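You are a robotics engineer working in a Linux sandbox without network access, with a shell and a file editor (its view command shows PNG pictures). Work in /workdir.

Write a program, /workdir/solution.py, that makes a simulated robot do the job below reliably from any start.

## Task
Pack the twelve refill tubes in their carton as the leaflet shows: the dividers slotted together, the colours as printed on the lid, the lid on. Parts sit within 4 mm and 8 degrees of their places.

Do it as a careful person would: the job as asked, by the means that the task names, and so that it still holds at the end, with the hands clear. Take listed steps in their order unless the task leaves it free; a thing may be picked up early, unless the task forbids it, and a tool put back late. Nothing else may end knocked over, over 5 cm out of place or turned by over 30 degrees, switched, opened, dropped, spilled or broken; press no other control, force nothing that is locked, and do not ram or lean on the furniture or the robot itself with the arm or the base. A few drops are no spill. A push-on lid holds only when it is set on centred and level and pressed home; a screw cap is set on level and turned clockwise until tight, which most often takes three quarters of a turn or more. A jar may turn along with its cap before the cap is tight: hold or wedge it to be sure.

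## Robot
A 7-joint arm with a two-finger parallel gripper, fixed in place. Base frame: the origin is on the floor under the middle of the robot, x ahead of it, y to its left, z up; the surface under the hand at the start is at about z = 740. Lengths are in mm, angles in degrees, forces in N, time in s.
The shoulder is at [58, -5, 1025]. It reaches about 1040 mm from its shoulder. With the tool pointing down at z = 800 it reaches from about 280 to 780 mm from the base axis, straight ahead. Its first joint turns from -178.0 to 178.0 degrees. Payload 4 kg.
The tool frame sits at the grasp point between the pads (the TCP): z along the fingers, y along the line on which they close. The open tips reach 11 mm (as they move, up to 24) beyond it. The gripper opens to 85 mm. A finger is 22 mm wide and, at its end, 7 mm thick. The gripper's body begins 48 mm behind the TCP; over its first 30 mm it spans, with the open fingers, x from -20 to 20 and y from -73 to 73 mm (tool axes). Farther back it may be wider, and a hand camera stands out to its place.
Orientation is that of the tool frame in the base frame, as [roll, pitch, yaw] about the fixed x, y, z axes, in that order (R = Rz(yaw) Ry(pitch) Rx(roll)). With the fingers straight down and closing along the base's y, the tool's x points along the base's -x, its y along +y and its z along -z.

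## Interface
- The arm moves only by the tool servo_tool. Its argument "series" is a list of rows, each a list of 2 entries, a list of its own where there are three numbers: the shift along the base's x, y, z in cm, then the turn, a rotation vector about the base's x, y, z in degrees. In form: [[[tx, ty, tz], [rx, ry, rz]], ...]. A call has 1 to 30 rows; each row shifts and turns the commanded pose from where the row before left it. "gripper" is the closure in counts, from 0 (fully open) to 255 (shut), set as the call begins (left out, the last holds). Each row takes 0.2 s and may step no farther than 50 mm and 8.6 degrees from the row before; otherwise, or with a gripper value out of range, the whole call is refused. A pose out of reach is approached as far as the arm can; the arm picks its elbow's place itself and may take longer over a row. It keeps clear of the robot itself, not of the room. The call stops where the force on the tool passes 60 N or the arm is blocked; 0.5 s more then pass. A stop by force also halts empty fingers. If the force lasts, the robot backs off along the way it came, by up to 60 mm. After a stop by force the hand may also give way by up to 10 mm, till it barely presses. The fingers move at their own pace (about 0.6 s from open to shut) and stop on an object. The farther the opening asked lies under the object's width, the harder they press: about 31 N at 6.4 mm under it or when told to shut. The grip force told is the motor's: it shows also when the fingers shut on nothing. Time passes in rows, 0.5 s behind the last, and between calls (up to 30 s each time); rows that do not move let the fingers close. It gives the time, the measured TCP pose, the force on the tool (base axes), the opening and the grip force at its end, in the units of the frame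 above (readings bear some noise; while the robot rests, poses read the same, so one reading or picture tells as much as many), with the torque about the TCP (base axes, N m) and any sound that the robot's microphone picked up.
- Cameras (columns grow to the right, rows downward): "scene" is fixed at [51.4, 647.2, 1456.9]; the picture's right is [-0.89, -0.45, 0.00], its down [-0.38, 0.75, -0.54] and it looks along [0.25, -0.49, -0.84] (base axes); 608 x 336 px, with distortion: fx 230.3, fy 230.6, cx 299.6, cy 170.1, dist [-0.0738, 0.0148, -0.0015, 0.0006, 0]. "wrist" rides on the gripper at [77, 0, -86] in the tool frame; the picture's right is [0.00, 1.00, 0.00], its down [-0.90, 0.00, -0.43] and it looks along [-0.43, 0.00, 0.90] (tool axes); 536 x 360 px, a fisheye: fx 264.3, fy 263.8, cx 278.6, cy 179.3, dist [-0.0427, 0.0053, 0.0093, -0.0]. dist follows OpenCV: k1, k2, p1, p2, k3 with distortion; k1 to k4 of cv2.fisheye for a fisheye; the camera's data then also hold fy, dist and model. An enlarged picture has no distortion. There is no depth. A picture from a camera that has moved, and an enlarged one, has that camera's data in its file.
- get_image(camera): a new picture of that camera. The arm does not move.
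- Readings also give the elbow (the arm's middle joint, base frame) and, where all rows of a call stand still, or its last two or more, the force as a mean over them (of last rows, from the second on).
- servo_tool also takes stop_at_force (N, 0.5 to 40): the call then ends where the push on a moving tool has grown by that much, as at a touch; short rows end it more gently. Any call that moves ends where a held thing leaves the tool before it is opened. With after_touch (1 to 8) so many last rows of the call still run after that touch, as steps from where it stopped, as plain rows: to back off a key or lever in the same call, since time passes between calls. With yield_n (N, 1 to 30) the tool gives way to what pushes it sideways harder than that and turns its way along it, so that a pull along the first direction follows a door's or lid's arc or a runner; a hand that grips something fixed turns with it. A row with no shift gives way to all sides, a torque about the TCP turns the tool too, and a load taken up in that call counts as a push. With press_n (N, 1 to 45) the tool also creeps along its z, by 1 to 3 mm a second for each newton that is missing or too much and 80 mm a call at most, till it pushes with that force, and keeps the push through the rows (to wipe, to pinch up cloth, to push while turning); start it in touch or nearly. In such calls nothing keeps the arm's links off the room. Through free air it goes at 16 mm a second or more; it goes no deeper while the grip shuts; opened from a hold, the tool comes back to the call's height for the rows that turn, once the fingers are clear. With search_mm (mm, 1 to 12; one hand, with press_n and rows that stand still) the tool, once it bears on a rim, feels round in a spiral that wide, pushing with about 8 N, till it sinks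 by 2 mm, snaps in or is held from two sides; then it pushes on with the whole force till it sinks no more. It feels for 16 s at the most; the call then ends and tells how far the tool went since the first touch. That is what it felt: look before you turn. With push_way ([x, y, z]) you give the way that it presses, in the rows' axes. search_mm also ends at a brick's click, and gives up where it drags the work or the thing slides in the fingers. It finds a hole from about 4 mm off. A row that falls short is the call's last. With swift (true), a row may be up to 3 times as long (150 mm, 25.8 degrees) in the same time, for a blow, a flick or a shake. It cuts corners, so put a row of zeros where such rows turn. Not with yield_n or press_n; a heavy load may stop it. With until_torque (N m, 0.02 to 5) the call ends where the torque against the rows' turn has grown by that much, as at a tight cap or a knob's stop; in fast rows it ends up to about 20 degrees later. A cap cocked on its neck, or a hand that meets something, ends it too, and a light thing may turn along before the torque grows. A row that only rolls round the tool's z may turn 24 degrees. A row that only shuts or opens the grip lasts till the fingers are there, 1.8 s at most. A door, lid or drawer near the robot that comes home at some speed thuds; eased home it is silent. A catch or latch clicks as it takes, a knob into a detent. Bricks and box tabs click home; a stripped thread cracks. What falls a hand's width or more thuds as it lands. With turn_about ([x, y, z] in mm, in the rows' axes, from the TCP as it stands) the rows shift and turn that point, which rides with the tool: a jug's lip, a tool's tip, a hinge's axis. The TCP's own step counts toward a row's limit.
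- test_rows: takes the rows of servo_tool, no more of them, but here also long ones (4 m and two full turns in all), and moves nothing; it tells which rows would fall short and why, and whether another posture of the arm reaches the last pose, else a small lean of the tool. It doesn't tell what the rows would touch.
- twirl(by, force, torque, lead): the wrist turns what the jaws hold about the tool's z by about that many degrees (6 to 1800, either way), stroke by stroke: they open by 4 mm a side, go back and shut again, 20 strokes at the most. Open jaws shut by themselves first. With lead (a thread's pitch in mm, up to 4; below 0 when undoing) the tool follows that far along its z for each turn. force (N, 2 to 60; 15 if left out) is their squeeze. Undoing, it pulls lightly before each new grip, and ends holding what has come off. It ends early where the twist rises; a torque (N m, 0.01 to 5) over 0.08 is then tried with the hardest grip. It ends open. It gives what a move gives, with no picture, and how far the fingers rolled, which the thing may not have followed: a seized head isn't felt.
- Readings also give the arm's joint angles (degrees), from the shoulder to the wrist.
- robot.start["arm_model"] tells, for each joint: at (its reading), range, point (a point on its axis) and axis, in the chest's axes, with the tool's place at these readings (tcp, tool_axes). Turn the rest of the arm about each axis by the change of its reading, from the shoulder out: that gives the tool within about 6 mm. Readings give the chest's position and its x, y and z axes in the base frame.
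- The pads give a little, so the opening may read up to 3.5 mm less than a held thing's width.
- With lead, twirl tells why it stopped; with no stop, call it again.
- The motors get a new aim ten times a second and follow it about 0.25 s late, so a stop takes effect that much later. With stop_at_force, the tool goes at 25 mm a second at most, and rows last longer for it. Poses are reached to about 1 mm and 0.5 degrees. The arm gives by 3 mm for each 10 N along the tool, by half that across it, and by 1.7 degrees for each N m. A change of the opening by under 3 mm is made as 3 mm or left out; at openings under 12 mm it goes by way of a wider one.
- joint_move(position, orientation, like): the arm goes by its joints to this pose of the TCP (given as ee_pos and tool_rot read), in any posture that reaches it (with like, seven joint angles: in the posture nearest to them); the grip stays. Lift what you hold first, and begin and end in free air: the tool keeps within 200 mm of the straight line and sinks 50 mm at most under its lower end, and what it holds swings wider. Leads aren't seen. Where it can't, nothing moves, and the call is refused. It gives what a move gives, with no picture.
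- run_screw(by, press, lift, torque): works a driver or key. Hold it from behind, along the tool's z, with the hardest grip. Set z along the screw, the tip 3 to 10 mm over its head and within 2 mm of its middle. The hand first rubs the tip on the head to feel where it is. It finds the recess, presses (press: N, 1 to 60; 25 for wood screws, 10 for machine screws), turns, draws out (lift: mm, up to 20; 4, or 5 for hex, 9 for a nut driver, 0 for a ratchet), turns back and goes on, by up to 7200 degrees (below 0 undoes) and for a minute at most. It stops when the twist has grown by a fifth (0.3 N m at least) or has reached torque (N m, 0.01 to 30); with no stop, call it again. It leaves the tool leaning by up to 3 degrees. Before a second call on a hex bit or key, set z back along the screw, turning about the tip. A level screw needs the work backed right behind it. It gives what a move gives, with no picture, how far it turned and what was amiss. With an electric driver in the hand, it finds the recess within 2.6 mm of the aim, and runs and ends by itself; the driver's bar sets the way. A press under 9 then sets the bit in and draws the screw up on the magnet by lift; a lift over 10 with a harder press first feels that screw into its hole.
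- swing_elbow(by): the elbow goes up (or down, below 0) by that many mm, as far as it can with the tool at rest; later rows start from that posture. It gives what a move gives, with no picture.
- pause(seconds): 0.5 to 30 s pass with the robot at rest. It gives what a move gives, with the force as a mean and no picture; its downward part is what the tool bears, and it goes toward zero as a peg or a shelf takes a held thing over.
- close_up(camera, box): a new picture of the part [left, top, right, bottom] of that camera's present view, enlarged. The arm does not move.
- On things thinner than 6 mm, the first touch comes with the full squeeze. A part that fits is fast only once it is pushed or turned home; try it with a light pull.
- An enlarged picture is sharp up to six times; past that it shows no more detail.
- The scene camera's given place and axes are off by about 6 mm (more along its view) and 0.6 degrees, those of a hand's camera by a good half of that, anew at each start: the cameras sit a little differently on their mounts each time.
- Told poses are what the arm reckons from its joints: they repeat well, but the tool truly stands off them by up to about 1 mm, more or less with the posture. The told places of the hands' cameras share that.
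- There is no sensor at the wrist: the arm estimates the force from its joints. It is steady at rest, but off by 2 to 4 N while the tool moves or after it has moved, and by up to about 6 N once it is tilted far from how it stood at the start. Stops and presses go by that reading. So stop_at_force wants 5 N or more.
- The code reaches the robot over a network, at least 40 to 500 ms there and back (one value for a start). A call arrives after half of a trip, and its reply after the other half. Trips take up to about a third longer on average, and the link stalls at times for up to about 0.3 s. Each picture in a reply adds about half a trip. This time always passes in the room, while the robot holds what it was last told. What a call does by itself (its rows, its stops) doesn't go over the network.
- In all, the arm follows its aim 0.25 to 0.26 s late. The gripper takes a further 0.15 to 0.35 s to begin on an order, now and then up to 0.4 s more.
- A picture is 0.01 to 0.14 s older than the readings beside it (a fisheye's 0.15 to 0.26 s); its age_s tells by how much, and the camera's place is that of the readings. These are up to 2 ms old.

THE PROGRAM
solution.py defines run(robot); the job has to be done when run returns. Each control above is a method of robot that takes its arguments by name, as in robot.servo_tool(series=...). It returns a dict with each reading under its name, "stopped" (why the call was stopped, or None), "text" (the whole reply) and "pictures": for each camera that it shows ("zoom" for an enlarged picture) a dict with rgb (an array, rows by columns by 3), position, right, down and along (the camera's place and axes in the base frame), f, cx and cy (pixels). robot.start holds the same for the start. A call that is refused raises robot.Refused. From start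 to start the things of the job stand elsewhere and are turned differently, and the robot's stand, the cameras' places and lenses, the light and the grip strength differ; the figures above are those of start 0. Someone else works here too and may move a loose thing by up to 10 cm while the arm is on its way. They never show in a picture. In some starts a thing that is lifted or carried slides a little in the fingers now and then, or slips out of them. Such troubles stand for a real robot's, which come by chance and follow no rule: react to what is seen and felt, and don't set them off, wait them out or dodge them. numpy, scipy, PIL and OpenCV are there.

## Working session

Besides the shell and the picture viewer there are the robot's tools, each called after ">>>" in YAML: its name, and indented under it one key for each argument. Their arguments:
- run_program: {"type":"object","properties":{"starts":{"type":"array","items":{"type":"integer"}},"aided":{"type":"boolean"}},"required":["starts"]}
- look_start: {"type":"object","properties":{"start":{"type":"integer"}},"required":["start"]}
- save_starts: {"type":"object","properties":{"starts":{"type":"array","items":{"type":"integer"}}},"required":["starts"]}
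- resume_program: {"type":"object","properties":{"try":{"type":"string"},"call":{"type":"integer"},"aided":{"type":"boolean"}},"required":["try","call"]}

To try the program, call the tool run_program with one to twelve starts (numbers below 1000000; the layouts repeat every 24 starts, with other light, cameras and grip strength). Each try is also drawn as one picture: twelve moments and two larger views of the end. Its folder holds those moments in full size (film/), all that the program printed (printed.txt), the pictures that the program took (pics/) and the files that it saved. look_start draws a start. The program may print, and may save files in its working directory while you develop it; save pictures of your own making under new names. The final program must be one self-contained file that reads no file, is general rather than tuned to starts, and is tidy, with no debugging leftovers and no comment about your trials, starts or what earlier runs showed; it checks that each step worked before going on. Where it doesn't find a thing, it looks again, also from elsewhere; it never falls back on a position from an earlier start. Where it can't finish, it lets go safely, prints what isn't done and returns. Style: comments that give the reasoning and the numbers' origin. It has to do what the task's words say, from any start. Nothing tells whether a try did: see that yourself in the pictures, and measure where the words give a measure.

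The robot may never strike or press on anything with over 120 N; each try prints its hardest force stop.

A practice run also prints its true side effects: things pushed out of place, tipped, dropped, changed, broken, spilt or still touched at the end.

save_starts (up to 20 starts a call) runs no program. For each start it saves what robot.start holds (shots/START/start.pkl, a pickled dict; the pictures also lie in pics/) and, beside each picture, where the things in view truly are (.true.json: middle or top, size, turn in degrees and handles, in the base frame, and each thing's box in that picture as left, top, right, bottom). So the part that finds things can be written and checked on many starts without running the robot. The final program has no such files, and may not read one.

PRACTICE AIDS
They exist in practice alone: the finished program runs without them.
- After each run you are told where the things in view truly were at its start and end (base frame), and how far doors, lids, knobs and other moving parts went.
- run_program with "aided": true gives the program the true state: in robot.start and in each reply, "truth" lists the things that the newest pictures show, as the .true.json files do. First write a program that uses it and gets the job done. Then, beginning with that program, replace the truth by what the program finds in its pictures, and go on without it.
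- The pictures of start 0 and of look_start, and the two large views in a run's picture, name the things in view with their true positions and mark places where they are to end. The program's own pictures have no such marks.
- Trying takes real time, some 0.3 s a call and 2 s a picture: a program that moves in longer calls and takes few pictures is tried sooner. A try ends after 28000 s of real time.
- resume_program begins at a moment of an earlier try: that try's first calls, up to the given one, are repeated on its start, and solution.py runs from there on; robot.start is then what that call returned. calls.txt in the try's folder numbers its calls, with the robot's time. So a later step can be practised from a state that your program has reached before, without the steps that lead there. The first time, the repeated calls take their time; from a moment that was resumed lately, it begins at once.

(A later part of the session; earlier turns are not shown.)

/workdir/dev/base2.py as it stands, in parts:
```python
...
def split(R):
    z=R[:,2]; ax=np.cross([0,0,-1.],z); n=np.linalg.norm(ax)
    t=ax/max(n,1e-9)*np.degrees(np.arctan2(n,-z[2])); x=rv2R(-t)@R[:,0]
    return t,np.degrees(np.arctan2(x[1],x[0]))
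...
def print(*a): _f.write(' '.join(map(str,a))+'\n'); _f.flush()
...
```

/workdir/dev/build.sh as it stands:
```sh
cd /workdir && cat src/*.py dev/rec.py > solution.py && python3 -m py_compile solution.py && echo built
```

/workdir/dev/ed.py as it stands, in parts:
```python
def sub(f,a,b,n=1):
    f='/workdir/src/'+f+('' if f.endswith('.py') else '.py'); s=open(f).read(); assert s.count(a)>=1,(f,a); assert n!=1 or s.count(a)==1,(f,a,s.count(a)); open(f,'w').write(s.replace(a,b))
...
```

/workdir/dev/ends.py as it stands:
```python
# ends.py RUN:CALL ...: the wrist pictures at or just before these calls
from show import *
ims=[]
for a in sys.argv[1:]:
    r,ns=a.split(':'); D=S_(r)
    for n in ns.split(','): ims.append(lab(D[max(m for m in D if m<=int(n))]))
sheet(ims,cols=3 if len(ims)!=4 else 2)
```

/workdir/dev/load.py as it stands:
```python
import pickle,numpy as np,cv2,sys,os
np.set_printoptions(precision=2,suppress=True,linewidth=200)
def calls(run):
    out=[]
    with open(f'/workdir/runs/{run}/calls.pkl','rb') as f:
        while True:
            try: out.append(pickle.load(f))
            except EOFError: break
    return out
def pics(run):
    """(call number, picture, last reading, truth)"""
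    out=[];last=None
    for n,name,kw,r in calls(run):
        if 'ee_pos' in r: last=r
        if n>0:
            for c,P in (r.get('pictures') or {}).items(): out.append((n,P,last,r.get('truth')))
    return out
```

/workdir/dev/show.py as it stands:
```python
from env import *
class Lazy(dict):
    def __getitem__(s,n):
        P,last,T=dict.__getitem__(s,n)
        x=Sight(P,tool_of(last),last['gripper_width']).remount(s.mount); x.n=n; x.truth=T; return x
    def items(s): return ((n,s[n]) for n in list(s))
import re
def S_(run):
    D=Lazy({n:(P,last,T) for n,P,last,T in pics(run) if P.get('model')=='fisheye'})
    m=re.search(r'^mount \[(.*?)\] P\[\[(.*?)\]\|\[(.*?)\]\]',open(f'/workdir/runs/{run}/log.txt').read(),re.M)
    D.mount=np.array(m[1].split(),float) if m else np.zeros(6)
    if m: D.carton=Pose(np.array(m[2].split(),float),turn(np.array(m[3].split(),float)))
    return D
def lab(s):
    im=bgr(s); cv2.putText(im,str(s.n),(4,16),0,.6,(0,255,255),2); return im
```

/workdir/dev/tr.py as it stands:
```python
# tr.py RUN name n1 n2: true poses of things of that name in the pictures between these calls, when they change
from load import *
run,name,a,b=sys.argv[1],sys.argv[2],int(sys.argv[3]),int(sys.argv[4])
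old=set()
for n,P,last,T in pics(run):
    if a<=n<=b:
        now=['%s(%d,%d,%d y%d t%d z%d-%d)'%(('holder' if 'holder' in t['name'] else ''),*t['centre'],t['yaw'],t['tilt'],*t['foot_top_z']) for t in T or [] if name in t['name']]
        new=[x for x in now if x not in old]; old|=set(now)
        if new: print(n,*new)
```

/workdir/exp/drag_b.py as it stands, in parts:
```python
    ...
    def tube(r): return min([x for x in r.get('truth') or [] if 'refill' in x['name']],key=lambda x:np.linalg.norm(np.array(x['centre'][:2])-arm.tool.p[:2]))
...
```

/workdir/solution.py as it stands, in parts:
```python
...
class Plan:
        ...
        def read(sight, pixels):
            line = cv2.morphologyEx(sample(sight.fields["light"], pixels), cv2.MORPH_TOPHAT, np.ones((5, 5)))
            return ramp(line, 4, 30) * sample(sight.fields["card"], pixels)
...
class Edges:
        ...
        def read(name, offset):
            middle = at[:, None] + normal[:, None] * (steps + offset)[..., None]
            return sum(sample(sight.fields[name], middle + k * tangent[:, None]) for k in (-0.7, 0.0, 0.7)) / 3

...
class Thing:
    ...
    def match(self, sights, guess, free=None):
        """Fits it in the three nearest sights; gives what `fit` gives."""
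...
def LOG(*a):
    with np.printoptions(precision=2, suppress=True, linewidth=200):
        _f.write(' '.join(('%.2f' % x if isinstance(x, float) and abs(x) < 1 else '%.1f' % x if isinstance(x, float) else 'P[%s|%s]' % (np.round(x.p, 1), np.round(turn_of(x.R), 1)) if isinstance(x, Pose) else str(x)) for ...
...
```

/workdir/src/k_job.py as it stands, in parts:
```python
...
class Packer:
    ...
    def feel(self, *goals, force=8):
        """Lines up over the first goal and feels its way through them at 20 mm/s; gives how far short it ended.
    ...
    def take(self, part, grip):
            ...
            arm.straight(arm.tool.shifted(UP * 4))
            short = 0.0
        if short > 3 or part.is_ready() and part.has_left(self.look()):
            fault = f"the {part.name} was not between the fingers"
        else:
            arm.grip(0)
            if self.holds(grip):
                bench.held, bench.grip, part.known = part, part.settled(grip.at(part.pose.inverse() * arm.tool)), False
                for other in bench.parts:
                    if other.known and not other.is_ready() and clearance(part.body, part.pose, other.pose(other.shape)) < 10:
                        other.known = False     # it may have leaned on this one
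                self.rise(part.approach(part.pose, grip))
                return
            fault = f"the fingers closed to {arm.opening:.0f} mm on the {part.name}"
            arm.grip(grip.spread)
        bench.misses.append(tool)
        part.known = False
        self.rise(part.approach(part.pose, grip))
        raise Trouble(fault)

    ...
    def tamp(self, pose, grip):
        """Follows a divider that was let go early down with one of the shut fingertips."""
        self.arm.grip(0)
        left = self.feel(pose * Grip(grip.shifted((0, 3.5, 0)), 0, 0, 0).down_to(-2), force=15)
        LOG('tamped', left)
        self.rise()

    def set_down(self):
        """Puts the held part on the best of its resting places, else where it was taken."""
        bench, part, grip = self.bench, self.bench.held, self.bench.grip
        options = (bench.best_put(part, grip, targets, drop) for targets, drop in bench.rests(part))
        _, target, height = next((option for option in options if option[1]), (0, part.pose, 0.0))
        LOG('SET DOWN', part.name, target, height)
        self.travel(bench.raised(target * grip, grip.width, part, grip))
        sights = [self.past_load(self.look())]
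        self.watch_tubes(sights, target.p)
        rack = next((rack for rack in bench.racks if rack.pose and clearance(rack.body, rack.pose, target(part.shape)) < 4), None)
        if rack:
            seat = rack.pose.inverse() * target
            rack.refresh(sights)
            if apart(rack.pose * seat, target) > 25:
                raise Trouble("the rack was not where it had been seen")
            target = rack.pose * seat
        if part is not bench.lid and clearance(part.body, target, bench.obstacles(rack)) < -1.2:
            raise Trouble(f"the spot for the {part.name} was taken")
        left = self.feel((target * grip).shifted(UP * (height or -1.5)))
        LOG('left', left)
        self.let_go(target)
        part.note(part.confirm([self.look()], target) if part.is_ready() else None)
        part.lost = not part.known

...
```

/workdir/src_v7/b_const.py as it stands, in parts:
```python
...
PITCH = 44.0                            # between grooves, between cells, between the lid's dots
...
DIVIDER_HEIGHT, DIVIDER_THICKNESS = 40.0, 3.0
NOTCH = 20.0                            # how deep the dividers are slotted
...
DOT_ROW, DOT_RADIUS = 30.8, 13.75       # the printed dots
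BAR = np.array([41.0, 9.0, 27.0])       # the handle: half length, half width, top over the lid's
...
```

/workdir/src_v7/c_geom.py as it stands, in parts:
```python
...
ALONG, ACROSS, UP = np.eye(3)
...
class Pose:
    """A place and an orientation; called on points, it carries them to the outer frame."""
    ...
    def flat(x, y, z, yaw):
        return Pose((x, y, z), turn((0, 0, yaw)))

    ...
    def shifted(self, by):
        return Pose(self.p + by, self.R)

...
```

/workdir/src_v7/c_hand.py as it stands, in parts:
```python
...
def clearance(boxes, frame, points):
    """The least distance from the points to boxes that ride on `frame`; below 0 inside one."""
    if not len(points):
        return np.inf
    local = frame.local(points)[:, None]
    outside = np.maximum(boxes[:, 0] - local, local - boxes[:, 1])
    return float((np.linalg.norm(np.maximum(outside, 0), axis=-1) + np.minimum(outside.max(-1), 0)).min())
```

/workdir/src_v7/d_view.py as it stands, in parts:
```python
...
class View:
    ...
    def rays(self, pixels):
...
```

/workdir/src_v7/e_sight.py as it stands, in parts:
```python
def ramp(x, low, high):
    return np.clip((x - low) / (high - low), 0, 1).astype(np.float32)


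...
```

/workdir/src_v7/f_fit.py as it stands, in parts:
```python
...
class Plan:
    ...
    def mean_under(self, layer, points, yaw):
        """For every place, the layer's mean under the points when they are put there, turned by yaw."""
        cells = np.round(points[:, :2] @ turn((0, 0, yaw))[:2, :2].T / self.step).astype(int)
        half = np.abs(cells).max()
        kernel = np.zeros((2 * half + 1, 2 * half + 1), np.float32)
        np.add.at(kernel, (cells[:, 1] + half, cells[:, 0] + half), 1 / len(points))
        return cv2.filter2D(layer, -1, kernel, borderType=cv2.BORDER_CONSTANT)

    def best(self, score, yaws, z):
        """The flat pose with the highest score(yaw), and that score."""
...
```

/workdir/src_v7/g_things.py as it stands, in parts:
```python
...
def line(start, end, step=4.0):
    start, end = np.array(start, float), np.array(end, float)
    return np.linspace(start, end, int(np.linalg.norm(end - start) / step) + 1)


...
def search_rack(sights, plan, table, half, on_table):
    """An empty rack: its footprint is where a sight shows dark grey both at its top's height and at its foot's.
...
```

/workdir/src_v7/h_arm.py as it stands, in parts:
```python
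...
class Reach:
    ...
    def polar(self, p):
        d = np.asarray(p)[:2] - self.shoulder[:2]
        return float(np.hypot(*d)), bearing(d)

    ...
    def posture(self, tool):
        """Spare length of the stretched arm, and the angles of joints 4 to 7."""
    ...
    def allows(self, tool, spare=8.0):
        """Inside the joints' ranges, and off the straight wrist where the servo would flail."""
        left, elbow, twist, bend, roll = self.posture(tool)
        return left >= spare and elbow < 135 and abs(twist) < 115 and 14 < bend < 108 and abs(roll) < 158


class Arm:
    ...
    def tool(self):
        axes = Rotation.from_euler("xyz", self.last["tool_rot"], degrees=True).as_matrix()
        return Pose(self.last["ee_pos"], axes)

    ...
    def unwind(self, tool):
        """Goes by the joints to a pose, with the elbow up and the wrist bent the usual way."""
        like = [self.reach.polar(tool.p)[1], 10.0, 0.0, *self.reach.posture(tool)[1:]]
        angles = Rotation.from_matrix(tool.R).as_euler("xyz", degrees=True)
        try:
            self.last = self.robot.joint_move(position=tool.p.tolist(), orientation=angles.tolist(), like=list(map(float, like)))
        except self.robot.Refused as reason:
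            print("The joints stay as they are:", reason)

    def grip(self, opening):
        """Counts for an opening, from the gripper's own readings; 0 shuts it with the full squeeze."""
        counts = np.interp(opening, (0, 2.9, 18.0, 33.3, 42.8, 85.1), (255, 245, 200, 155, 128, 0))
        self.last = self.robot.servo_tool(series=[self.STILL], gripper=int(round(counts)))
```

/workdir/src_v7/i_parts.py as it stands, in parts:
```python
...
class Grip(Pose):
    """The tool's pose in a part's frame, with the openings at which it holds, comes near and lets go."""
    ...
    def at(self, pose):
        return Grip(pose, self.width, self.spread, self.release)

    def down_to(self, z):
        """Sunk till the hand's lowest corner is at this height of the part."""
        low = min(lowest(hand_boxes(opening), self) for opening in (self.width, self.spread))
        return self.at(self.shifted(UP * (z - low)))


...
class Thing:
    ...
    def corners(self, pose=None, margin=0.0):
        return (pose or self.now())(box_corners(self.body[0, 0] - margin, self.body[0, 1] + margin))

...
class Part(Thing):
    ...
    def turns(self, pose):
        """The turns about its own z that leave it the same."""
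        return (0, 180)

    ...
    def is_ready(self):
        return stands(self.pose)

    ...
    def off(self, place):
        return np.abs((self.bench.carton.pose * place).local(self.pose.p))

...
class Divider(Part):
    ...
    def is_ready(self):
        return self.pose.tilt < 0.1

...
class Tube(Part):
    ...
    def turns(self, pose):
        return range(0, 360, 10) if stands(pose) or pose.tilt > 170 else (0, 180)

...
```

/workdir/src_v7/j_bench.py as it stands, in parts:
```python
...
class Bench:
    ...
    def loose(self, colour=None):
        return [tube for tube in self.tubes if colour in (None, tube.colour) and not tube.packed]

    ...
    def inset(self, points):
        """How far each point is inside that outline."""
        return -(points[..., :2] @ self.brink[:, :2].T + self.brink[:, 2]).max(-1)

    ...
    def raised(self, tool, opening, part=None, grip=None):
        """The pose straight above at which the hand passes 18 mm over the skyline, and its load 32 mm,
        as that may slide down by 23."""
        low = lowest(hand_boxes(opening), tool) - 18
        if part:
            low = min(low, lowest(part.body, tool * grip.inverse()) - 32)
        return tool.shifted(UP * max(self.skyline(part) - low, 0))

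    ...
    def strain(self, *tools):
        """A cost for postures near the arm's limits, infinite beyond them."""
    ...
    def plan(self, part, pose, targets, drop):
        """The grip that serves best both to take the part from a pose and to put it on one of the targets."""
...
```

```bash
cd /workdir/dev; head -32 ../runs/064_start126/log.txt | cut -c1-150; python3 tr.py 064_start126 carton 0 40; python3 ends.py 064_start126:2,7,12,13 > /dev/null
```

```text
mount [ 0.01 -0.42 -3.98 -0.23 -0.23  0.05] P[[232.4 496.  740. ]|[  0.    0.  136.6]]
  #1 servo 5  t116 263.1 464.2 882.3 | -179 0 46 F 0 0 1 w 2.9 g25 q 64 35 -3 88 1 56 -21 
  #2 get_image wrist
  fit carton [-8.98  1.08  0.  ] [ 0.    0.   -0.28] [ 6  1  0 24] [43 28 24 24] False
  #3 servo 2  t118 263.7 462.9 882.0 | -179 0 46 F 1 0 1 w 2.9 g24 q 64 35 -3 88 1 55 -21 
  #4 servo 13 stop=8 t122 263.7 463.3 836.2 | -179 0 46 F -1 0 2 w 2.9 g25 q 64 39 -3 90 2 49 -21 
  #5 servo 5 stop=8 t123 268.8 469.0 838.3 | -180 9 46 F 0 0 6 w 2.9 g25 q 61 45 -4 78 0 64 -18 
  #6 servo 7  t126 268.4 468.4 884.8 | 179 10 46 F 0 1 0 w 2.9 g25 q 61 42 -4 74 0 72 -19 
  #7 get_image wrist
  fit carton [-3.27 -0.43  0.  ] [0.   0.   0.98] [8 0 0 6] [43 33 24 24] False
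  #8 servo 3  t127 263.5 463.3 885.1 | -179 0 46 F 0 0 3 w 2.9 g24 q 63 35 -3 87 2 57 -21 
  #9 servo 14 stop=8 t131 264.1 463.5 833.5 | -179 0 46 F 0 0 1 w 2.9 g24 q 63 39 -3 91 2 48 -22 
  #10 servo 5 stop=8 t133 259.8 458.2 833.3 | -179 -10 46 F 0 0 3 w 2.9 g25 q 68 34 0 103 6 32 -27 
  #11 servo 7  t135 259.6 458.4 889.6 | -179 -10 46 F -2 0 2 w 2.9 g25 q 67 29 0 99 5 41 -26 
  #12 get_image wrist
SET DOWN short divider P[[517.8 366.4 780. ]|[ 0.  0. 30.]] 0.00
  #13 servo 10  t138 518.0 366.5 880.5 | 180 0 30 F 0 0 2 w 2.9 g24 q 38 45 0 69 0 65 -8 
  #14 get_image wrist
  fit red tube [-0.74 -0.32  0.  ] [0. 0. 0.] [19 17 13] [19 17 14] True
  fit blue tube [ 0.09 -0.91  0.  ] [0. 0. 0.] [25 11  0] [25 11  0] True
  #15 servo 2  t140 517.8 366.7 880.7 | -180 0 29 F 0 0 2 w 2.9 g24 q 38 45 0 69 0 65 -8 
  #16 servo 27 stop=8 t146 517.3 366.5 781.9 | -180 0 30 F -1 -1 4 w 2.9 g25 q 39 52 1 74 -1 52 -7 stopped in row 27: the force on the tool changed by
left 4.4
  #17 servo 1 grip=218 t148 517.4 366.5 781.9 | -180 0 30 F 0 0 3 w 12.0 g0 q 39 52 1 74 -1 52 -7 
  #18 servo 8  t150 517.7 367.1 852.7 | -180 0 30 F 0 0 0 w 12.0 g0 q 39 46 1 71 -1 61 -7 
  #19 get_image wrist
  fit short divider [-0.93  0.5   0.  ] [ 0.    0.   -0.04] [14 14  5  5] [14 14  5  5] True
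  #20 servo 10  t153 264.3 417.0 1041.8 | 179 -18 64 F 0 0 2 w 12.0 g0 q 54 9 -10 99 3 52 -2 
  #21 get_image wrist
search carton P[[232.4 491.6 740. ]|[  0.   0. 135.]] 0.84
  fit carton [-1.85  3.73  0.  ] [ 0.   0.  -1.8] [43 37 23 24] [43 37 23 24] True
  fit carton [1.16 0.61 0.  ] [ 0.    0.   -0.18] [43 37 23 24] [43 37 23 24] True
2 (238,487,811 y-44 t16 z740-882)
7 (238,485,815 y-43 t17 z740-890)
12 (231,492,775 y-45 t0 z740-810)
34 (232,493,775 y-45 t0 z740-810)
```

View /workdir/tmp/a.png

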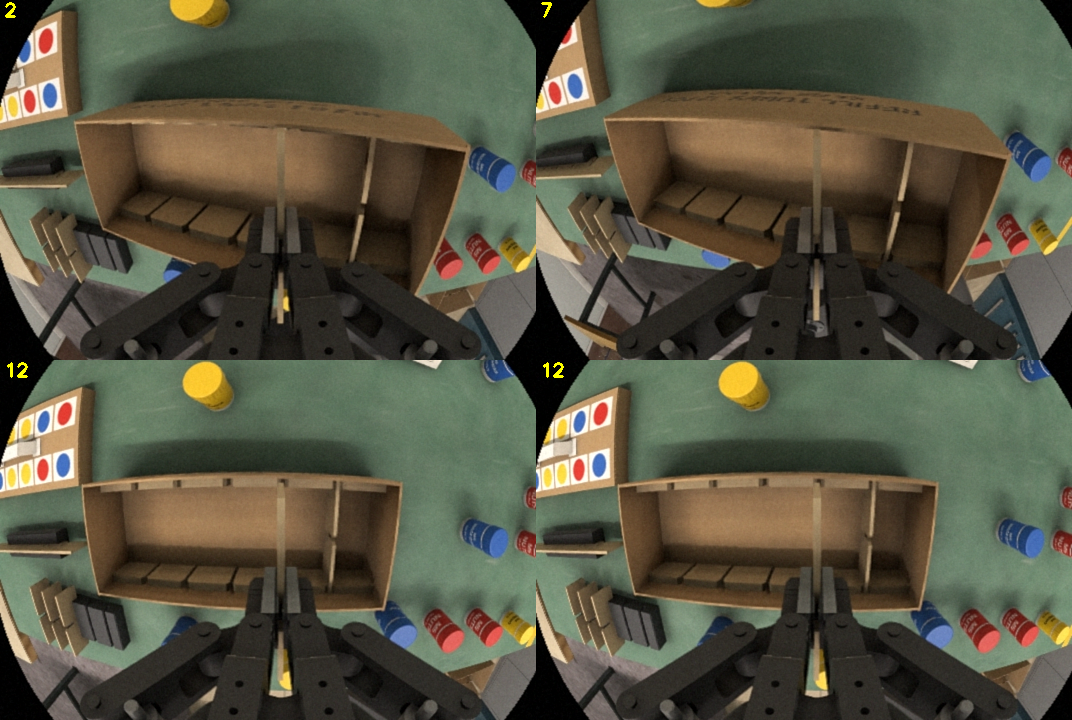

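```bash
cd /workdir; cat > dev/clean.py <<'E'
# clean.py: src -> solution.py without any development line
import re,glob,ast
parts=[]
for f in sorted(glob.glob('/workdir/src/*.py')):
    L=open(f).read().strip('\n').split('\n')
    L=[l for l in L if not re.match(r'\s*(if .*: )?LOG\(',l)]
    parts.append('\n'.join(L))
src='\n\n\n'.join(parts)+'\n'
assert 'LOG' not in src
open('/workdir/solution.py','w').write(src)
T=ast.parse(src)
loads={n.id for n in ast.walk(T) if isinstance(n,ast.Name) and isinstance(n.ctx,ast.Load)}|{n.attr for n in ast.walk(T) if isinstance(n,ast.Attribute) and isinstance(n.ctx,ast.Load)}
for n in ast.walk(T):
    if isinstance(n,(ast.FunctionDef,ast.ClassDef)) and n.name not in loads and not n.name.startswith('__') and n.name!='run': print('unused def',n.name)
    if isinstance(n,(ast.Import,ast.ImportFrom)):
        for a in n.names:
            if (a.asname or a.name) not in loads: print('unused import',a.name)
    if isinstance(n,ast.Attribute) and isinstance(n.ctx,ast.Store) and n.attr not in loads: print('unused attr',n.attr,n.lineno)
    if isinstance(n,ast.Name) and isinstance(n.ctx,ast.Store) and n.id not in loads and n.id!='_': print('unused name',n.id,n.lineno)
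    if isinstance(n,ast.FunctionDef):
        st={m.id for m in ast.walk(n) if isinstance(m,ast.Name) and isinstance(m.ctx,ast.Store)}
        ld={m.id for m in ast.walk(n) if isinstance(m,ast.Name) and isinstance(m.ctx,ast.Load)}
        for v in st-ld-{'_'}: print('unused local',n.name,v)
lines=src.split('\n'); print(len(lines),'lines;',sum(len(l)>120 for l in lines),'over 120;',sum(l!=l.rstrip() for l in lines),'trailing')
E
python3 dev/clean.py; awk 'length>120 && !/LOG\(/ {print FILENAME":"FNR": "$0}' src/*.py | cut -c5-
```

```text
unused local tamp left
unused local set_down left
2382 lines; 21 over 120; 0 trailing
e_sight.py:40:         self.fields["base"] = ramp(np.minimum(np.minimum(r, g), b), 90, 130) * (1 - self.fields["mat"] - self.fields["dot"]).clip(0)
f_fit.py:98:         marks = at + normal * (steps[peak] + 0.1 * (after - before) / np.maximum(2 * top - before - after, 1e-6))[:, None]
g_things.py:127:         passed = dot + DOT_RADIUS * out + rays / np.maximum(rays[:, 2:], 0.01) * np.linspace(0, BAR[2], 8)[:, None, None]
g_things.py:137:     return plan.best(lambda yaw: plan.mean_under(dotted, dots, yaw) * ramp(plan.mean_under(white, corners, yaw), 0, 0.6),
h_arm.py:123:             self.last = self.robot.joint_move(position=tool.p.tolist(), orientation=angles.tolist(), like=list(map(float, like)))
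i_parts.py:74:         before = [tube.corners() for tube in self.bench.loose() if tube.known and np.linalg.norm(tube.pose.p - sight.pose.p) < far]
i_parts.py:180:                 pose, score = search_rack(sights, plan, self.bench.table, self.body[0, 1, :2], self.bench.inset(plan.xy) > -35)
i_parts.py:354:             self.notches = np.vstack([line((u, 0, 3 - DIVIDER_HEIGHT), (u, 0, -3 - NOTCH), 2) for u in PITCH * np.arange(-2, 3)])
i_parts.py:480:         entries = [*product((0, *ends), (0, -DIVIDER_HEIGHT)), *product((-length, length), DIVIDER_HEIGHT * np.array([0, -0.5, -1]))]
i_parts.py:605:                 tube = min(unseen, key=lambda t: t.known * 1000 + (np.linalg.norm(t.pose.p - pose.p) if t.pose else 500))
i_parts.py:773:         for x, yaw, lean, across in product((0, -20, 20), {0, 180} - set(self.turns(pose)[1:]), range(-40, 41, 10), range(-35, 36, 7)):
i_parts.py:777:             yield 0.2 * abs(lean) + 0.6 * abs(across) + 0.2 * abs(x), grip.at(Pose.flat(0, 0, 0, yaw) * grip.shifted((0, -off, 0)))
j_bench.py:89:             cost = max(cost, (roll / 105) ** 4 + (twist / 70) ** 4 + 0.15 * max(25 - spare, 0) + 0.3 * max(25 - bend, 0))
j_bench.py:130:                     options.append((self.strain(turned * grip, self.raised(turned * grip, grip.width, part, grip)), turned))
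j_bench.py:162:         yield [pose for pose in halfway if clearance(part.body, pose, points) > -1 and self.plan(part, pose, ready, 1.0)], 9.0
j_bench.py:170:         if over and np.ptp(part.corners()[:, 2]) < 8 and clearance(part.body, pose.shifted(UP * 12), np.vstack(over)) < 3:
j_bench.py:210:                 options.append((abs(self.reach.polar(centre + shift)[0] - 550) * length / 70 - min(gap, 40) - length, shift))
j_bench.py:232:                 cost = worth + 0.3 * (abs(aside) + lean - low) + self.strain(tool, tool.shifted(way * length), self.raised(tool, 0))
k_job.py:306:                     if other.known and not other.is_ready() and clearance(part.body, part.pose, other.pose(other.shape)) < 10:
k_job.py:401:         rack = next((rack for rack in bench.racks if rack.pose and clearance(rack.body, rack.pose, target(part.shape)) < 4), None)
k_job.py:480:             print(f"Not done: a {tube.name} stays {np.linalg.norm(tube.off(tube.place)):.1f} mm off the middle of its cell")
```

```bash
cd /workdir; cat src/a_head.py; p(){ echo "-- $1"; sed -n "$2p" src/$1.py; }; p e_sight 36,42; p f_fit 94,99; p g_things 123,139; p i_parts 176,184; p i_parts 600,608; p i_parts 771,780;  p j_bench 82,90; p j_bench 123,172; p j_bench 202,240; grep -n -B2 -A2 'if .*: LOG' src/*.py | cut -c1-170
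```

```text
"""Pack twelve refill tubes in their carton: short dividers, long divider, tubes, lid.

Lengths are in mm, angles in degrees, forces in N. Things are found by fitting their
known shapes to the wrist camera's pictures; every part is looked at just before it is
taken, again in the hand over the carton, and once more after it is let go.
"""
from bisect import bisect_left
from contextlib import suppress
from copy import copy
from functools import cached_property
from itertools import product

import cv2
import numpy as np
from scipy import ndimage
from scipy.optimize import least_squares
from scipy.spatial import ConvexHull, cKDTree
from scipy.spatial.transform import Rotation

-- e_sight
        self.fields["hue"] = cv2.blur(g - b, (3, 3)) / np.maximum(cv2.blur(r - b, (3, 3)), 1)
        self.fields["dark"] = ramp(r, 75, 55)
        self.fields["grey"] = ramp(r, 105, 90) * ramp(np.abs(warm) + np.abs(sunny), 0.08, 0.05)
        self.fields["dot"] = np.maximum.reduce([self.fields[name] for name in COLOURS])
        self.fields["base"] = ramp(np.minimum(np.minimum(r, g), b), 90, 130) * (1 - self.fields["mat"] - self.fields["dot"]).clip(0)
        self.clear = np.ones((self.height, self.width), np.float32)
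        if tool is not None:
-- f_fit
        response = ndimage.gaussian_filter1d(response, 1.5, axis=1)
        peak = np.clip(response.argmax(1), 1, len(steps) - 2)
        before, top, after = (response[np.arange(len(peak)), peak + k] for k in (-1, 0, 1))
        ok = (top > (6 if self.field == "light" else 0.15)) & (top >= np.maximum(before, after))
        marks = at + normal * (steps[peak] + 0.1 * (after - before) / np.maximum(2 * top - before - after, 1e-6))[:, None]
        ok[ok] = sample(sight.clear, marks[ok]) > 0.99
-- g_things
    """The printed dots, against the white squares they sit on, but for what the handle hides or is seen too flat."""
    eye, out, edges = pose.local(sight.pose.p), ring(1, 12), []
    for dot in lid_dots():
        rays = unit(eye - dot - DOT_RADIUS * out)
        passed = dot + DOT_RADIUS * out + rays / np.maximum(rays[:, 2:], 0.01) * np.linspace(0, BAR[2], 8)[:, None, None]
        shown = out[(rays[:, 2] > 0.35) & ~(np.abs(passed[..., :2]) < BAR[:2] + 3).all(-1).any(0)]
        edges.append(Edges("dot", dot + DOT_RADIUS * shown, np.cross(UP, shown), shown))
    return edges


def search_lid(sights, plan, z, yaws):
    dotted, white = plan.colour(sights, z, "dot"), plan.colour(sights, z, "white")
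    dots = np.vstack([dot + ring(7, 6) for dot in lid_dots()])
    corners = np.vstack([dot + ring(22, 8)[1::2] for dot in lid_dots()])
    return plan.best(lambda yaw: plan.mean_under(dotted, dots, yaw) * ramp(plan.mean_under(white, corners, yaw), 0, 0.6),
                     yaws, z)

-- i_parts
            for divider in racked:
                divider.note(divider.confirm(sights, divider.pose))
            if not racked:
                plan = Plan(self.pose.p, 200, 1.5)
                pose, score = search_rack(sights, plan, self.bench.table, self.body[0, 1, :2], self.bench.inset(plan.xy) > -35)
                LOG('search rack', pose, score)
                self.note(pose if score > 0.6 else self.pose)
            elif not all(divider.known for divider in racked):
                self.search(sights, Plan(self.pose.p, 250))
-- i_parts
                    continue
            unseen.append(tube)
        # A tube more than expected is one that was lost, or else one that came here from out of sight.
        for pose in found:
            if unseen:
                tube = min(unseen, key=lambda t: t.known * 1000 + (np.linalg.norm(t.pose.p - pose.p) if t.pose else 500))
                if tube.lost and not tube.surely_stands(sights, pose):
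                    continue
                if not tube.known or np.linalg.norm(tube.pose.p - pose.p) < 130:
-- i_parts
    def grips(self, pose):
        """Across the handle's bar, with the tips 2 mm over the lid."""
        for x, yaw, lean, across in product((0, -20, 20), {0, 180} - set(self.turns(pose)[1:]), range(-40, 41, 10), range(-35, 36, 7)):
            grip = pinch((x, 0, 0), (2 * BAR[1], 34.0, 30.0), lean, across).down_to(2.0)
            # Leaning across, the pads are to be centred on the bar, not their tips.
            off = grip.p[1] + grip.R[1, 2] * (BAR[2] - 5 - grip.p[2]) / grip.R[2, 2]
            yield 0.2 * abs(lean) + 0.6 * abs(across) + 0.2 * abs(x), grip.at(Pose.flat(0, 0, 0, yaw) * grip.shifted((0, -off, 0)))

    def rests(self):
        return [self.home], []
-- j_bench
    def strain(self, *tools):
        """A cost for postures near the arm's limits, infinite beyond them."""
        cost = 0.0
        for tool in tools:
            if not self.reach.allows(tool):
                return np.inf
            spare, _, twist, bend, roll = self.reach.posture(tool)
            cost = max(cost, (roll / 105) ** 4 + (twist / 70) ** 4 + 0.15 * max(25 - spare, 0) + 0.3 * max(25 - bend, 0))
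        return cost
-- j_bench
    def best_put(self, part, grip, targets, drop, limit=np.inf):
        """How to set a held part on one of the targets, as (cost, the target as the part is turned for it, the
        height over it, `drop` at most, at which the fingers still have room to open)."""
        points, options = self.obstacles(part), []
        for target in targets:
            for turned in (spun(target, angle) for angle in part.turns(target)):
                if self.reach.allows(turned * grip):
                    options.append((self.strain(turned * grip, self.raised(turned * grip, grip.width, part, grip)), turned))
        best = (limit, None, None)
        for cost, target in sorted(options, key=lambda option: option[0]):
            def fits(height):
                return self.room((target * grip).shifted(UP * height), grip.release, points) > 1.5
            heights = [height for height in np.arange(drop, -0.1, -1) if cost + 0.5 * height < best[0]]
            if heights and fits(heights[0]):
                height = heights[bisect_left(heights, True, key=lambda height: not fits(height)) - 1]
                best = (cost + 0.5 * height, target, height)
        return best

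    def plan(self, part, pose, targets, drop):
        """The grip that serves best both to take the part from a pose and to put it on one of the targets."""
        points = self.around(part) if pose is part.pose else self.obstacles(part)
        least, best = np.inf, None
        for cost, grip in sorted(part.grips(pose), key=lambda option: option[0]):
            if cost >= least:
                break
            taking, turned = self.best_take(part, pose, grip, points, least - cost)
            if turned:
                putting, target, _ = self.best_put(part, part.settled(turned), targets, drop, least - cost - taking)
                if target:
                    least, best = cost + taking + putting, turned
        LOG('plan', part.name, pose, least, best and np.round(lean_and_yaw(best.R)[0]), best and best.p)
        return best

    def rests(self, part):
        """Lists of places to set a part down, each with the drop it allows: first those from which it can be
        packed, then those from which it can be brought to the first, then any."""
        ready, halfway = part.rests()
        yield ready, 1.0
        points = self.obstacles(part)
        yield [pose for pose in halfway if clearance(part.body, pose, points) > -1 and self.plan(part, pose, ready, 1.0)], 9.0
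        yield part.asides(), 9.0

    def frees(self, part, shift):
        """Whether the part could be gripped and lifted after a shift. A flat divider may have slid under one that
        overhangs its rack, and would lift that out."""
        pose, points = part.pose.shifted(shift), self.obstacles(part)
        over = [other.pose(other.shape) for other in self.dividers if other.racked and other.pose and other is not part]
        if over and np.ptp(part.corners()[:, 2]) < 8 and clearance(part.body, pose.shifted(UP * 12), np.vstack(over)) < 3:
            return False
        return any(self.best_take(part, pose, grip, points, np.inf)[1] for _, grip in part.grips(pose))
-- j_bench
    def ways_out(self, part):
        """Level shifts to drag a part by: first those that free it, and of them those toward room and easy reach.
        A rack that it touches may come along, and has to stay within 50 mm."""
        points, centre, options = self.obstacles(part), part.corners().mean(0), []
        for length, angle in product((30,) if self.on_rack(part) else (70, 30), range(0, 360, 15)):
            shift = length * heading(self.carton.pose.yaw + angle)
            gap = self.gap_after(part, shift, points)
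            if gap is not None:
                options.append((abs(self.reach.polar(centre + shift)[0] - 550) * length / 70 - min(gap, 40) - length, shift))
        shifts = [shift for _, shift in sorted(options, key=lambda option: option[0])]
        yield from (shift for shift in shifts[:12] if self.frees(part, shift))
        yield from shifts

    def best_shove(self, part):
        """Where the shut fingertips begin and end a push on a fallen part; None if there is no room.
        Best is a push that frees it, as by a finger's width past its neighbours; then one that takes it right
        off what it lies on."""
        points, own, boxes = self.obstacles(part), part.pose(part.shape), hand_boxes(0)
        azimuth, best = self.reach.polar(part.pose.p)[1], (np.inf, None)
        for axis, length in part.pushes():
            way = unit(part.pose.R @ axis * (1, 1, 0))
            end = part.pose(part.body[0].mean(0) - axis * part.body[0, 1])
            if self.gap_after(part, way * length, points) is None:
                continue
            worth = 15 if length > 100 else 0 if self.frees(part, way * length) else 60 - length
            leans = [(0, 0), *product((20, 40), (azimuth, bearing(way) - 90, bearing(way) + 90))]
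            for aside, low, yaw, (lean, toward) in product((0, -8, 8, -16, 16), (12, 6, 1), range(0, 360, 90), leans):
                axes = hand_axes(bearing(way) + yaw, lean, toward)
                tips = end + aside * np.cross(UP, way)
                tool = Grip(Pose(tips - axes[:, 2] * tip_reach(0), axes), 0, 0, 0).down_to(end[2] - low)
                cost = worth + 0.3 * (abs(aside) + lean - low) + self.strain(tool, tool.shifted(way * length), self.raised(tool, 0))
                if cost < best[0] and clearance(boxes, tool, own) < -3:
                    back = next(by for by in range(100) if clearance(boxes, tool.shifted(-way * by), own) > 0)
                    path = [tool.shifted(way * (by - back)) for by in np.linspace(-6, length, 8)]
                    gap = min(self.room(pose, 0, points) for pose in path)
                    if gap > 1 and cost + max(5 - gap, 0) < best[0]:
                        best = (cost + max(5 - gap, 0), (path[0], path[-1]))
        LOG('shove', part.pose, best[0], *(best[1] or ()))
        return best[1]
src/j_bench.py-293-            if not fault:
src/j_bench.py-294-                break
src/j_bench.py:295:        if min(w[0] for w in ways): LOG('way fault', [round(float(w[0]), 1) for w in ways])
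src/j_bench.py-296-        return min(ways, key=lambda way: way[0])[1]
```

```bash
cd /workdir/dev; python3 - <<'E'
from ed import *
sub('e_sight','''        self.fields["base"] = ramp(np.minimum(np.minimum(r, g), b), 90, 130) * (1 - self.fields["mat"] - self.fields["dot"]).clip(0)
''','''        plain = (1 - self.fields["mat"] - self.fields["dot"]).clip(0)
        self.fields["base"] = plain * ramp(np.minimum(np.minimum(r, g), b), 90, 130)
''')
sub('f_fit','''        marks = at + normal * (steps[peak] + 0.1 * (after - before) / np.maximum(2 * top - before - after, 1e-6))[:, None]
''','''        vertex = 0.1 * (after - before) / np.maximum(2 * top - before - after, 1e-6)
        marks = at + normal * (steps[peak] + vertex)[:, None]
''')
sub('g_things','''        passed = dot + DOT_RADIUS * out + rays / np.maximum(rays[:, 2:], 0.01) * np.linspace(0, BAR[2], 8)[:, None, None]
''','''        climb = rays / np.maximum(rays[:, 2:], 0.01)
        passed = dot + DOT_RADIUS * out + climb * np.linspace(0, BAR[2], 8)[:, None, None]
''')
sub('g_things','''    return plan.best(lambda yaw: plan.mean_under(dotted, dots, yaw) * ramp(plan.mean_under(white, corners, yaw), 0, 0.6),
                     yaws, z)
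''','''    return plan.best(lambda yaw: plan.mean_under(dotted, dots, yaw)
                     * ramp(plan.mean_under(white, corners, yaw), 0, 0.6), yaws, z)
''')
sub('h_arm','''        like = [self.reach.polar(tool.p)[1], 10.0, 0.0, *self.reach.posture(tool)[1:]]
        angles = Rotation.from_matrix(tool.R).as_euler("xyz", degrees=True)
        try:
            self.last = self.robot.joint_move(position=tool.p.tolist(), orientation=angles.tolist(), like=list(map(float, like)))
''','''        like = np.array([self.reach.polar(tool.p)[1], 10.0, 0.0, *self.reach.posture(tool)[1:]])
        angles = Rotation.from_matrix(tool.R).as_euler("xyz", degrees=True)
        try:
            self.last = self.robot.joint_move(position=tool.p.tolist(), orientation=angles.tolist(), like=like.tolist())
''')
sub('i_parts','''        before = [tube.corners() for tube in self.bench.loose() if tube.known and np.linalg.norm(tube.pose.p - sight.pose.p) < far]
''','''        before = [tube.corners() for tube in self.bench.loose()
                  if tube.known and np.linalg.norm(tube.pose.p - sight.pose.p) < far]
''')
sub('i_parts','''                pose, score = search_rack(sights, plan, self.bench.table, self.body[0, 1, :2], self.bench.inset(plan.xy) > -35)
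''','''                on_table = self.bench.inset(plan.xy) > -35
                pose, score = search_rack(sights, plan, self.bench.table, self.body[0, 1, :2], on_table)
''')
sub('i_parts','''            self.notches = np.vstack([line((u, 0, 3 - DIVIDER_HEIGHT), (u, 0, -3 - NOTCH), 2) for u in PITCH * np.arange(-2, 3)])
''','''            self.notches = np.vstack([line((u, 0, 3 - DIVIDER_HEIGHT), (u, 0, -3 - NOTCH), 2)
                                      for u in PITCH * np.arange(-2, 3)])
''')
sub('i_parts','''        entries = [*product((0, *ends), (0, -DIVIDER_HEIGHT)), *product((-length, length), DIVIDER_HEIGHT * np.array([0, -0.5, -1]))]
''','''        entries = [*product((0, *ends), (0, -DIVIDER_HEIGHT)),
                   *product((-length, length), DIVIDER_HEIGHT * np.array([0, -0.5, -1]))]
''')
sub('i_parts','''                tube = min(unseen, key=lambda t: t.known * 1000 + (np.linalg.norm(t.pose.p - pose.p) if t.pose else 500))
''','''                tube = min(unseen, key=lambda t: (t.known, np.linalg.norm(t.pose.p - pose.p) if t.pose else 500))
''')
sub('i_parts','''        for x, yaw, lean, across in product((0, -20, 20), {0, 180} - set(self.turns(pose)[1:]), range(-40, 41, 10), range(-35, 36, 7)):
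''','''        yaws = {0, 180} - set(self.turns(pose)[1:])
        for x, yaw, lean, across in product((0, -20, 20), yaws, range(-40, 41, 10), range(-35, 36, 7)):
''')
sub('i_parts','''            yield 0.2 * abs(lean) + 0.6 * abs(across) + 0.2 * abs(x), grip.at(Pose.flat(0, 0, 0, yaw) * grip.shifted((0, -off, 0)))
''','''            centred = grip.at(Pose.flat(0, 0, 0, yaw) * grip.shifted((0, -off, 0)))
            yield 0.2 * abs(lean) + 0.6 * abs(across) + 0.2 * abs(x), centred
''')
sub('j_bench','''            cost = max(cost, (roll / 105) ** 4 + (twist / 70) ** 4 + 0.15 * max(25 - spare, 0) + 0.3 * max(25 - bend, 0))
''','''            straightness = 0.15 * max(25 - spare, 0) + 0.3 * max(25 - bend, 0)
            cost = max(cost, (roll / 105) ** 4 + (twist / 70) ** 4 + straightness)
''')
sub('j_bench','''                if self.reach.allows(turned * grip):
                    options.append((self.strain(turned * grip, self.raised(turned * grip, grip.width, part, grip)), turned))
''','''                tool = turned * grip
                if self.reach.allows(tool):
                    options.append((self.strain(tool, self.raised(tool, grip.width, part, grip)), turned))
''')
sub('j_bench','''        yield [pose for pose in halfway if clearance(part.body, pose, points) > -1 and self.plan(part, pose, ready, 1.0)], 9.0
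''','''        yield [pose for pose in halfway
               if clearance(part.body, pose, points) > -1 and self.plan(part, pose, ready, 1.0)], 9.0
''')
sub('j_bench','''        if over and np.ptp(part.corners()[:, 2]) < 8 and clearance(part.body, pose.shifted(UP * 12), np.vstack(over)) < 3:
''','''        flat = np.ptp(part.corners()[:, 2]) < 8
        if over and flat and clearance(part.body, pose.shifted(UP * 12), np.vstack(over)) < 3:
''')
sub('j_bench','''                options.append((abs(self.reach.polar(centre + shift)[0] - 550) * length / 70 - min(gap, 40) - length, shift))
''','''                stretch = abs(self.reach.polar(centre + shift)[0] - 550)
                options.append((stretch * length / 70 - min(gap, 40) - length, shift))
''')
sub('j_bench','''                cost = worth + 0.3 * (abs(aside) + lean - low) + self.strain(tool, tool.shifted(way * length), self.raised(tool, 0))
''','''                strain = self.strain(tool, tool.shifted(way * length), self.raised(tool, 0))
                cost = worth + 0.3 * (abs(aside) + lean - low) + strain
''')
sub('k_job','''                for other in bench.parts:
                    if other.known and not other.is_ready() and clearance(part.body, part.pose, other.pose(other.shape)) < 10:
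                        other.known = False     # it may have leaned on this one
''','''                for other in bench.parts:
                    if other.known and not other.is_ready():    # it may have leaned on this one
                        other.known = clearance(part.body, part.pose, other.pose(other.shape)) >= 10
''')
sub('k_job','''        rack = next((rack for rack in bench.racks if rack.pose and clearance(rack.body, rack.pose, target(part.shape)) < 4), None)
''','''        rack = next((rack for rack in bench.racks
                     if rack.pose and clearance(rack.body, rack.pose, target(part.shape)) < 4), None)
''')
sub('k_job','''            print(f"Not done: a {tube.name} stays {np.linalg.norm(tube.off(tube.place)):.1f} mm off the middle of its cell")
''','''            print(f"Not done: a {tube.name} stays {np.linalg.norm(tube.off(tube.place)):.1f} mm off its cell's middle")
''')
sub('k_job','''        left = self.feel(pose * Grip(grip.shifted((0, 3.5, 0)), 0, 0, 0).down_to(-2), force=15)
        LOG('tamped', left)
''','''        self.feel(pose * Grip(grip.shifted((0, 3.5, 0)), 0, 0, 0).down_to(-2), force=15)
''')
sub('k_job','''        left = self.feel((target * grip).shifted(UP * (height or -1.5)))
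        LOG('left', left)
''','''        self.feel((target * grip).shifted(UP * (height or -1.5)))
''')
E
python3 clean.py; grep -n "def clearance" -A14 ../src/c_hand.py; cat h1.sh; cat drop1.py | head -50
```

```text
2398 lines; 0 over 120; 0 trailing
35:def clearance(boxes, frame, points):
36-    """The least distance from the points to boxes that ride on `frame`; below 0 inside one."""
37-    if not len(points):
38-        return np.inf
39-    local = frame.local(points)[:, None]
40-    outside = np.maximum(boxes[:, 0] - local, local - boxes[:, 1])
41-    return float((np.linalg.norm(np.maximum(outside, 0), axis=-1) + np.minimum(outside.max(-1), 0)).min())
cd /workdir; sh dev/build.sh; sed "s/SEED/${1:-0}/" dev/drop1.py >> solution.py; python3 -c "import ast;ast.parse(open('solution.py').read())"

# ======== development only: opens the fingers once on the way, to practise the recovery
_DROP = dict(kind=Divider, which=(0, 0, 1, 1, 2, 3, 4, 5), rows=(4, 22), seed=SEED)
_st = {}
_ga = Rec.__getattr__
def _dropper(s, name):
    call = _ga(s, name)
    if name != 'servo_tool': return call
    def servo(**kw):
        b = _P[0].bench; part = b.held; rows = kw['series']
        if not _st:
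            rng = np.random.default_rng(int(abs(sum(s.start['ee_pos'])) * 10) + int(s.start['pictures']['wrist']['rgb'].sum() % 1000) + _DROP['seed'])
            _st.update(k=int(rng.choice(_DROP['which'])), m=int(rng.integers(*_DROP['rows'])) if rng.random() < 0.75 else int(rng.integers(5, 10)), part=None)
        if (part is not None and isinstance(part, _DROP['kind']) and _st['part'] is None and set(kw) == {'series'} and len(rows) > 2
                and sum(p.packed for p in b.parts if isinstance(p, _DROP['kind'])) >= _st['k']):
            m = _st['m']
            if m >= len(rows): _st['m'] = m - len(rows)
            else:
                _st['part'] = part
                if m: call(series=rows[:m])
                LOG('DROP', part.name)
                call(series=rows[m:m + 2], gripper=int(np.interp(b.grip.width + 5, (0, 2.9, 18.0, 33.3, 42.8, 85.1), (255, 245, 200, 155, 128, 0))))
                r = dict(call(series=[Arm.STILL], gripper=255)); r['stopped'] = 'dropped'
                return r
        return call(**kw)
    return servo
Rec.__getattr__ = _dropper
_install = Packer.install
def _inst(k, parts, place):
    if _st.get('part') and _st['part'].packed and not any(d.lost or d.pose and not d.packed and not d.racked for d in k.bench.dividers):
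        raise Impasse('RECOVERED %s' % [int(d.packed) for d in k.bench.dividers])
    if parts and not isinstance(parts[0], (Divider, _DROP['kind'])) and _DROP['kind'] is Divider:
        raise Impasse('dividers done')
    _install(k, parts, place)
Packer.install = _inst
_pr = print
def _run2(robot, _r=run):
    import builtins
    out = []
    old = builtins.print
    builtins.print = lambda *a: out.append(' '.join(map(str, a)))
    try: _r(robot)
    finally:
        builtins.print = old
        print(len(out), 'lines;', [l for l in out if l.startswith('Stopped')])
run = _run2
```

```bash
cd /workdir; sh dev/h1.sh 7
```

```text
built
```

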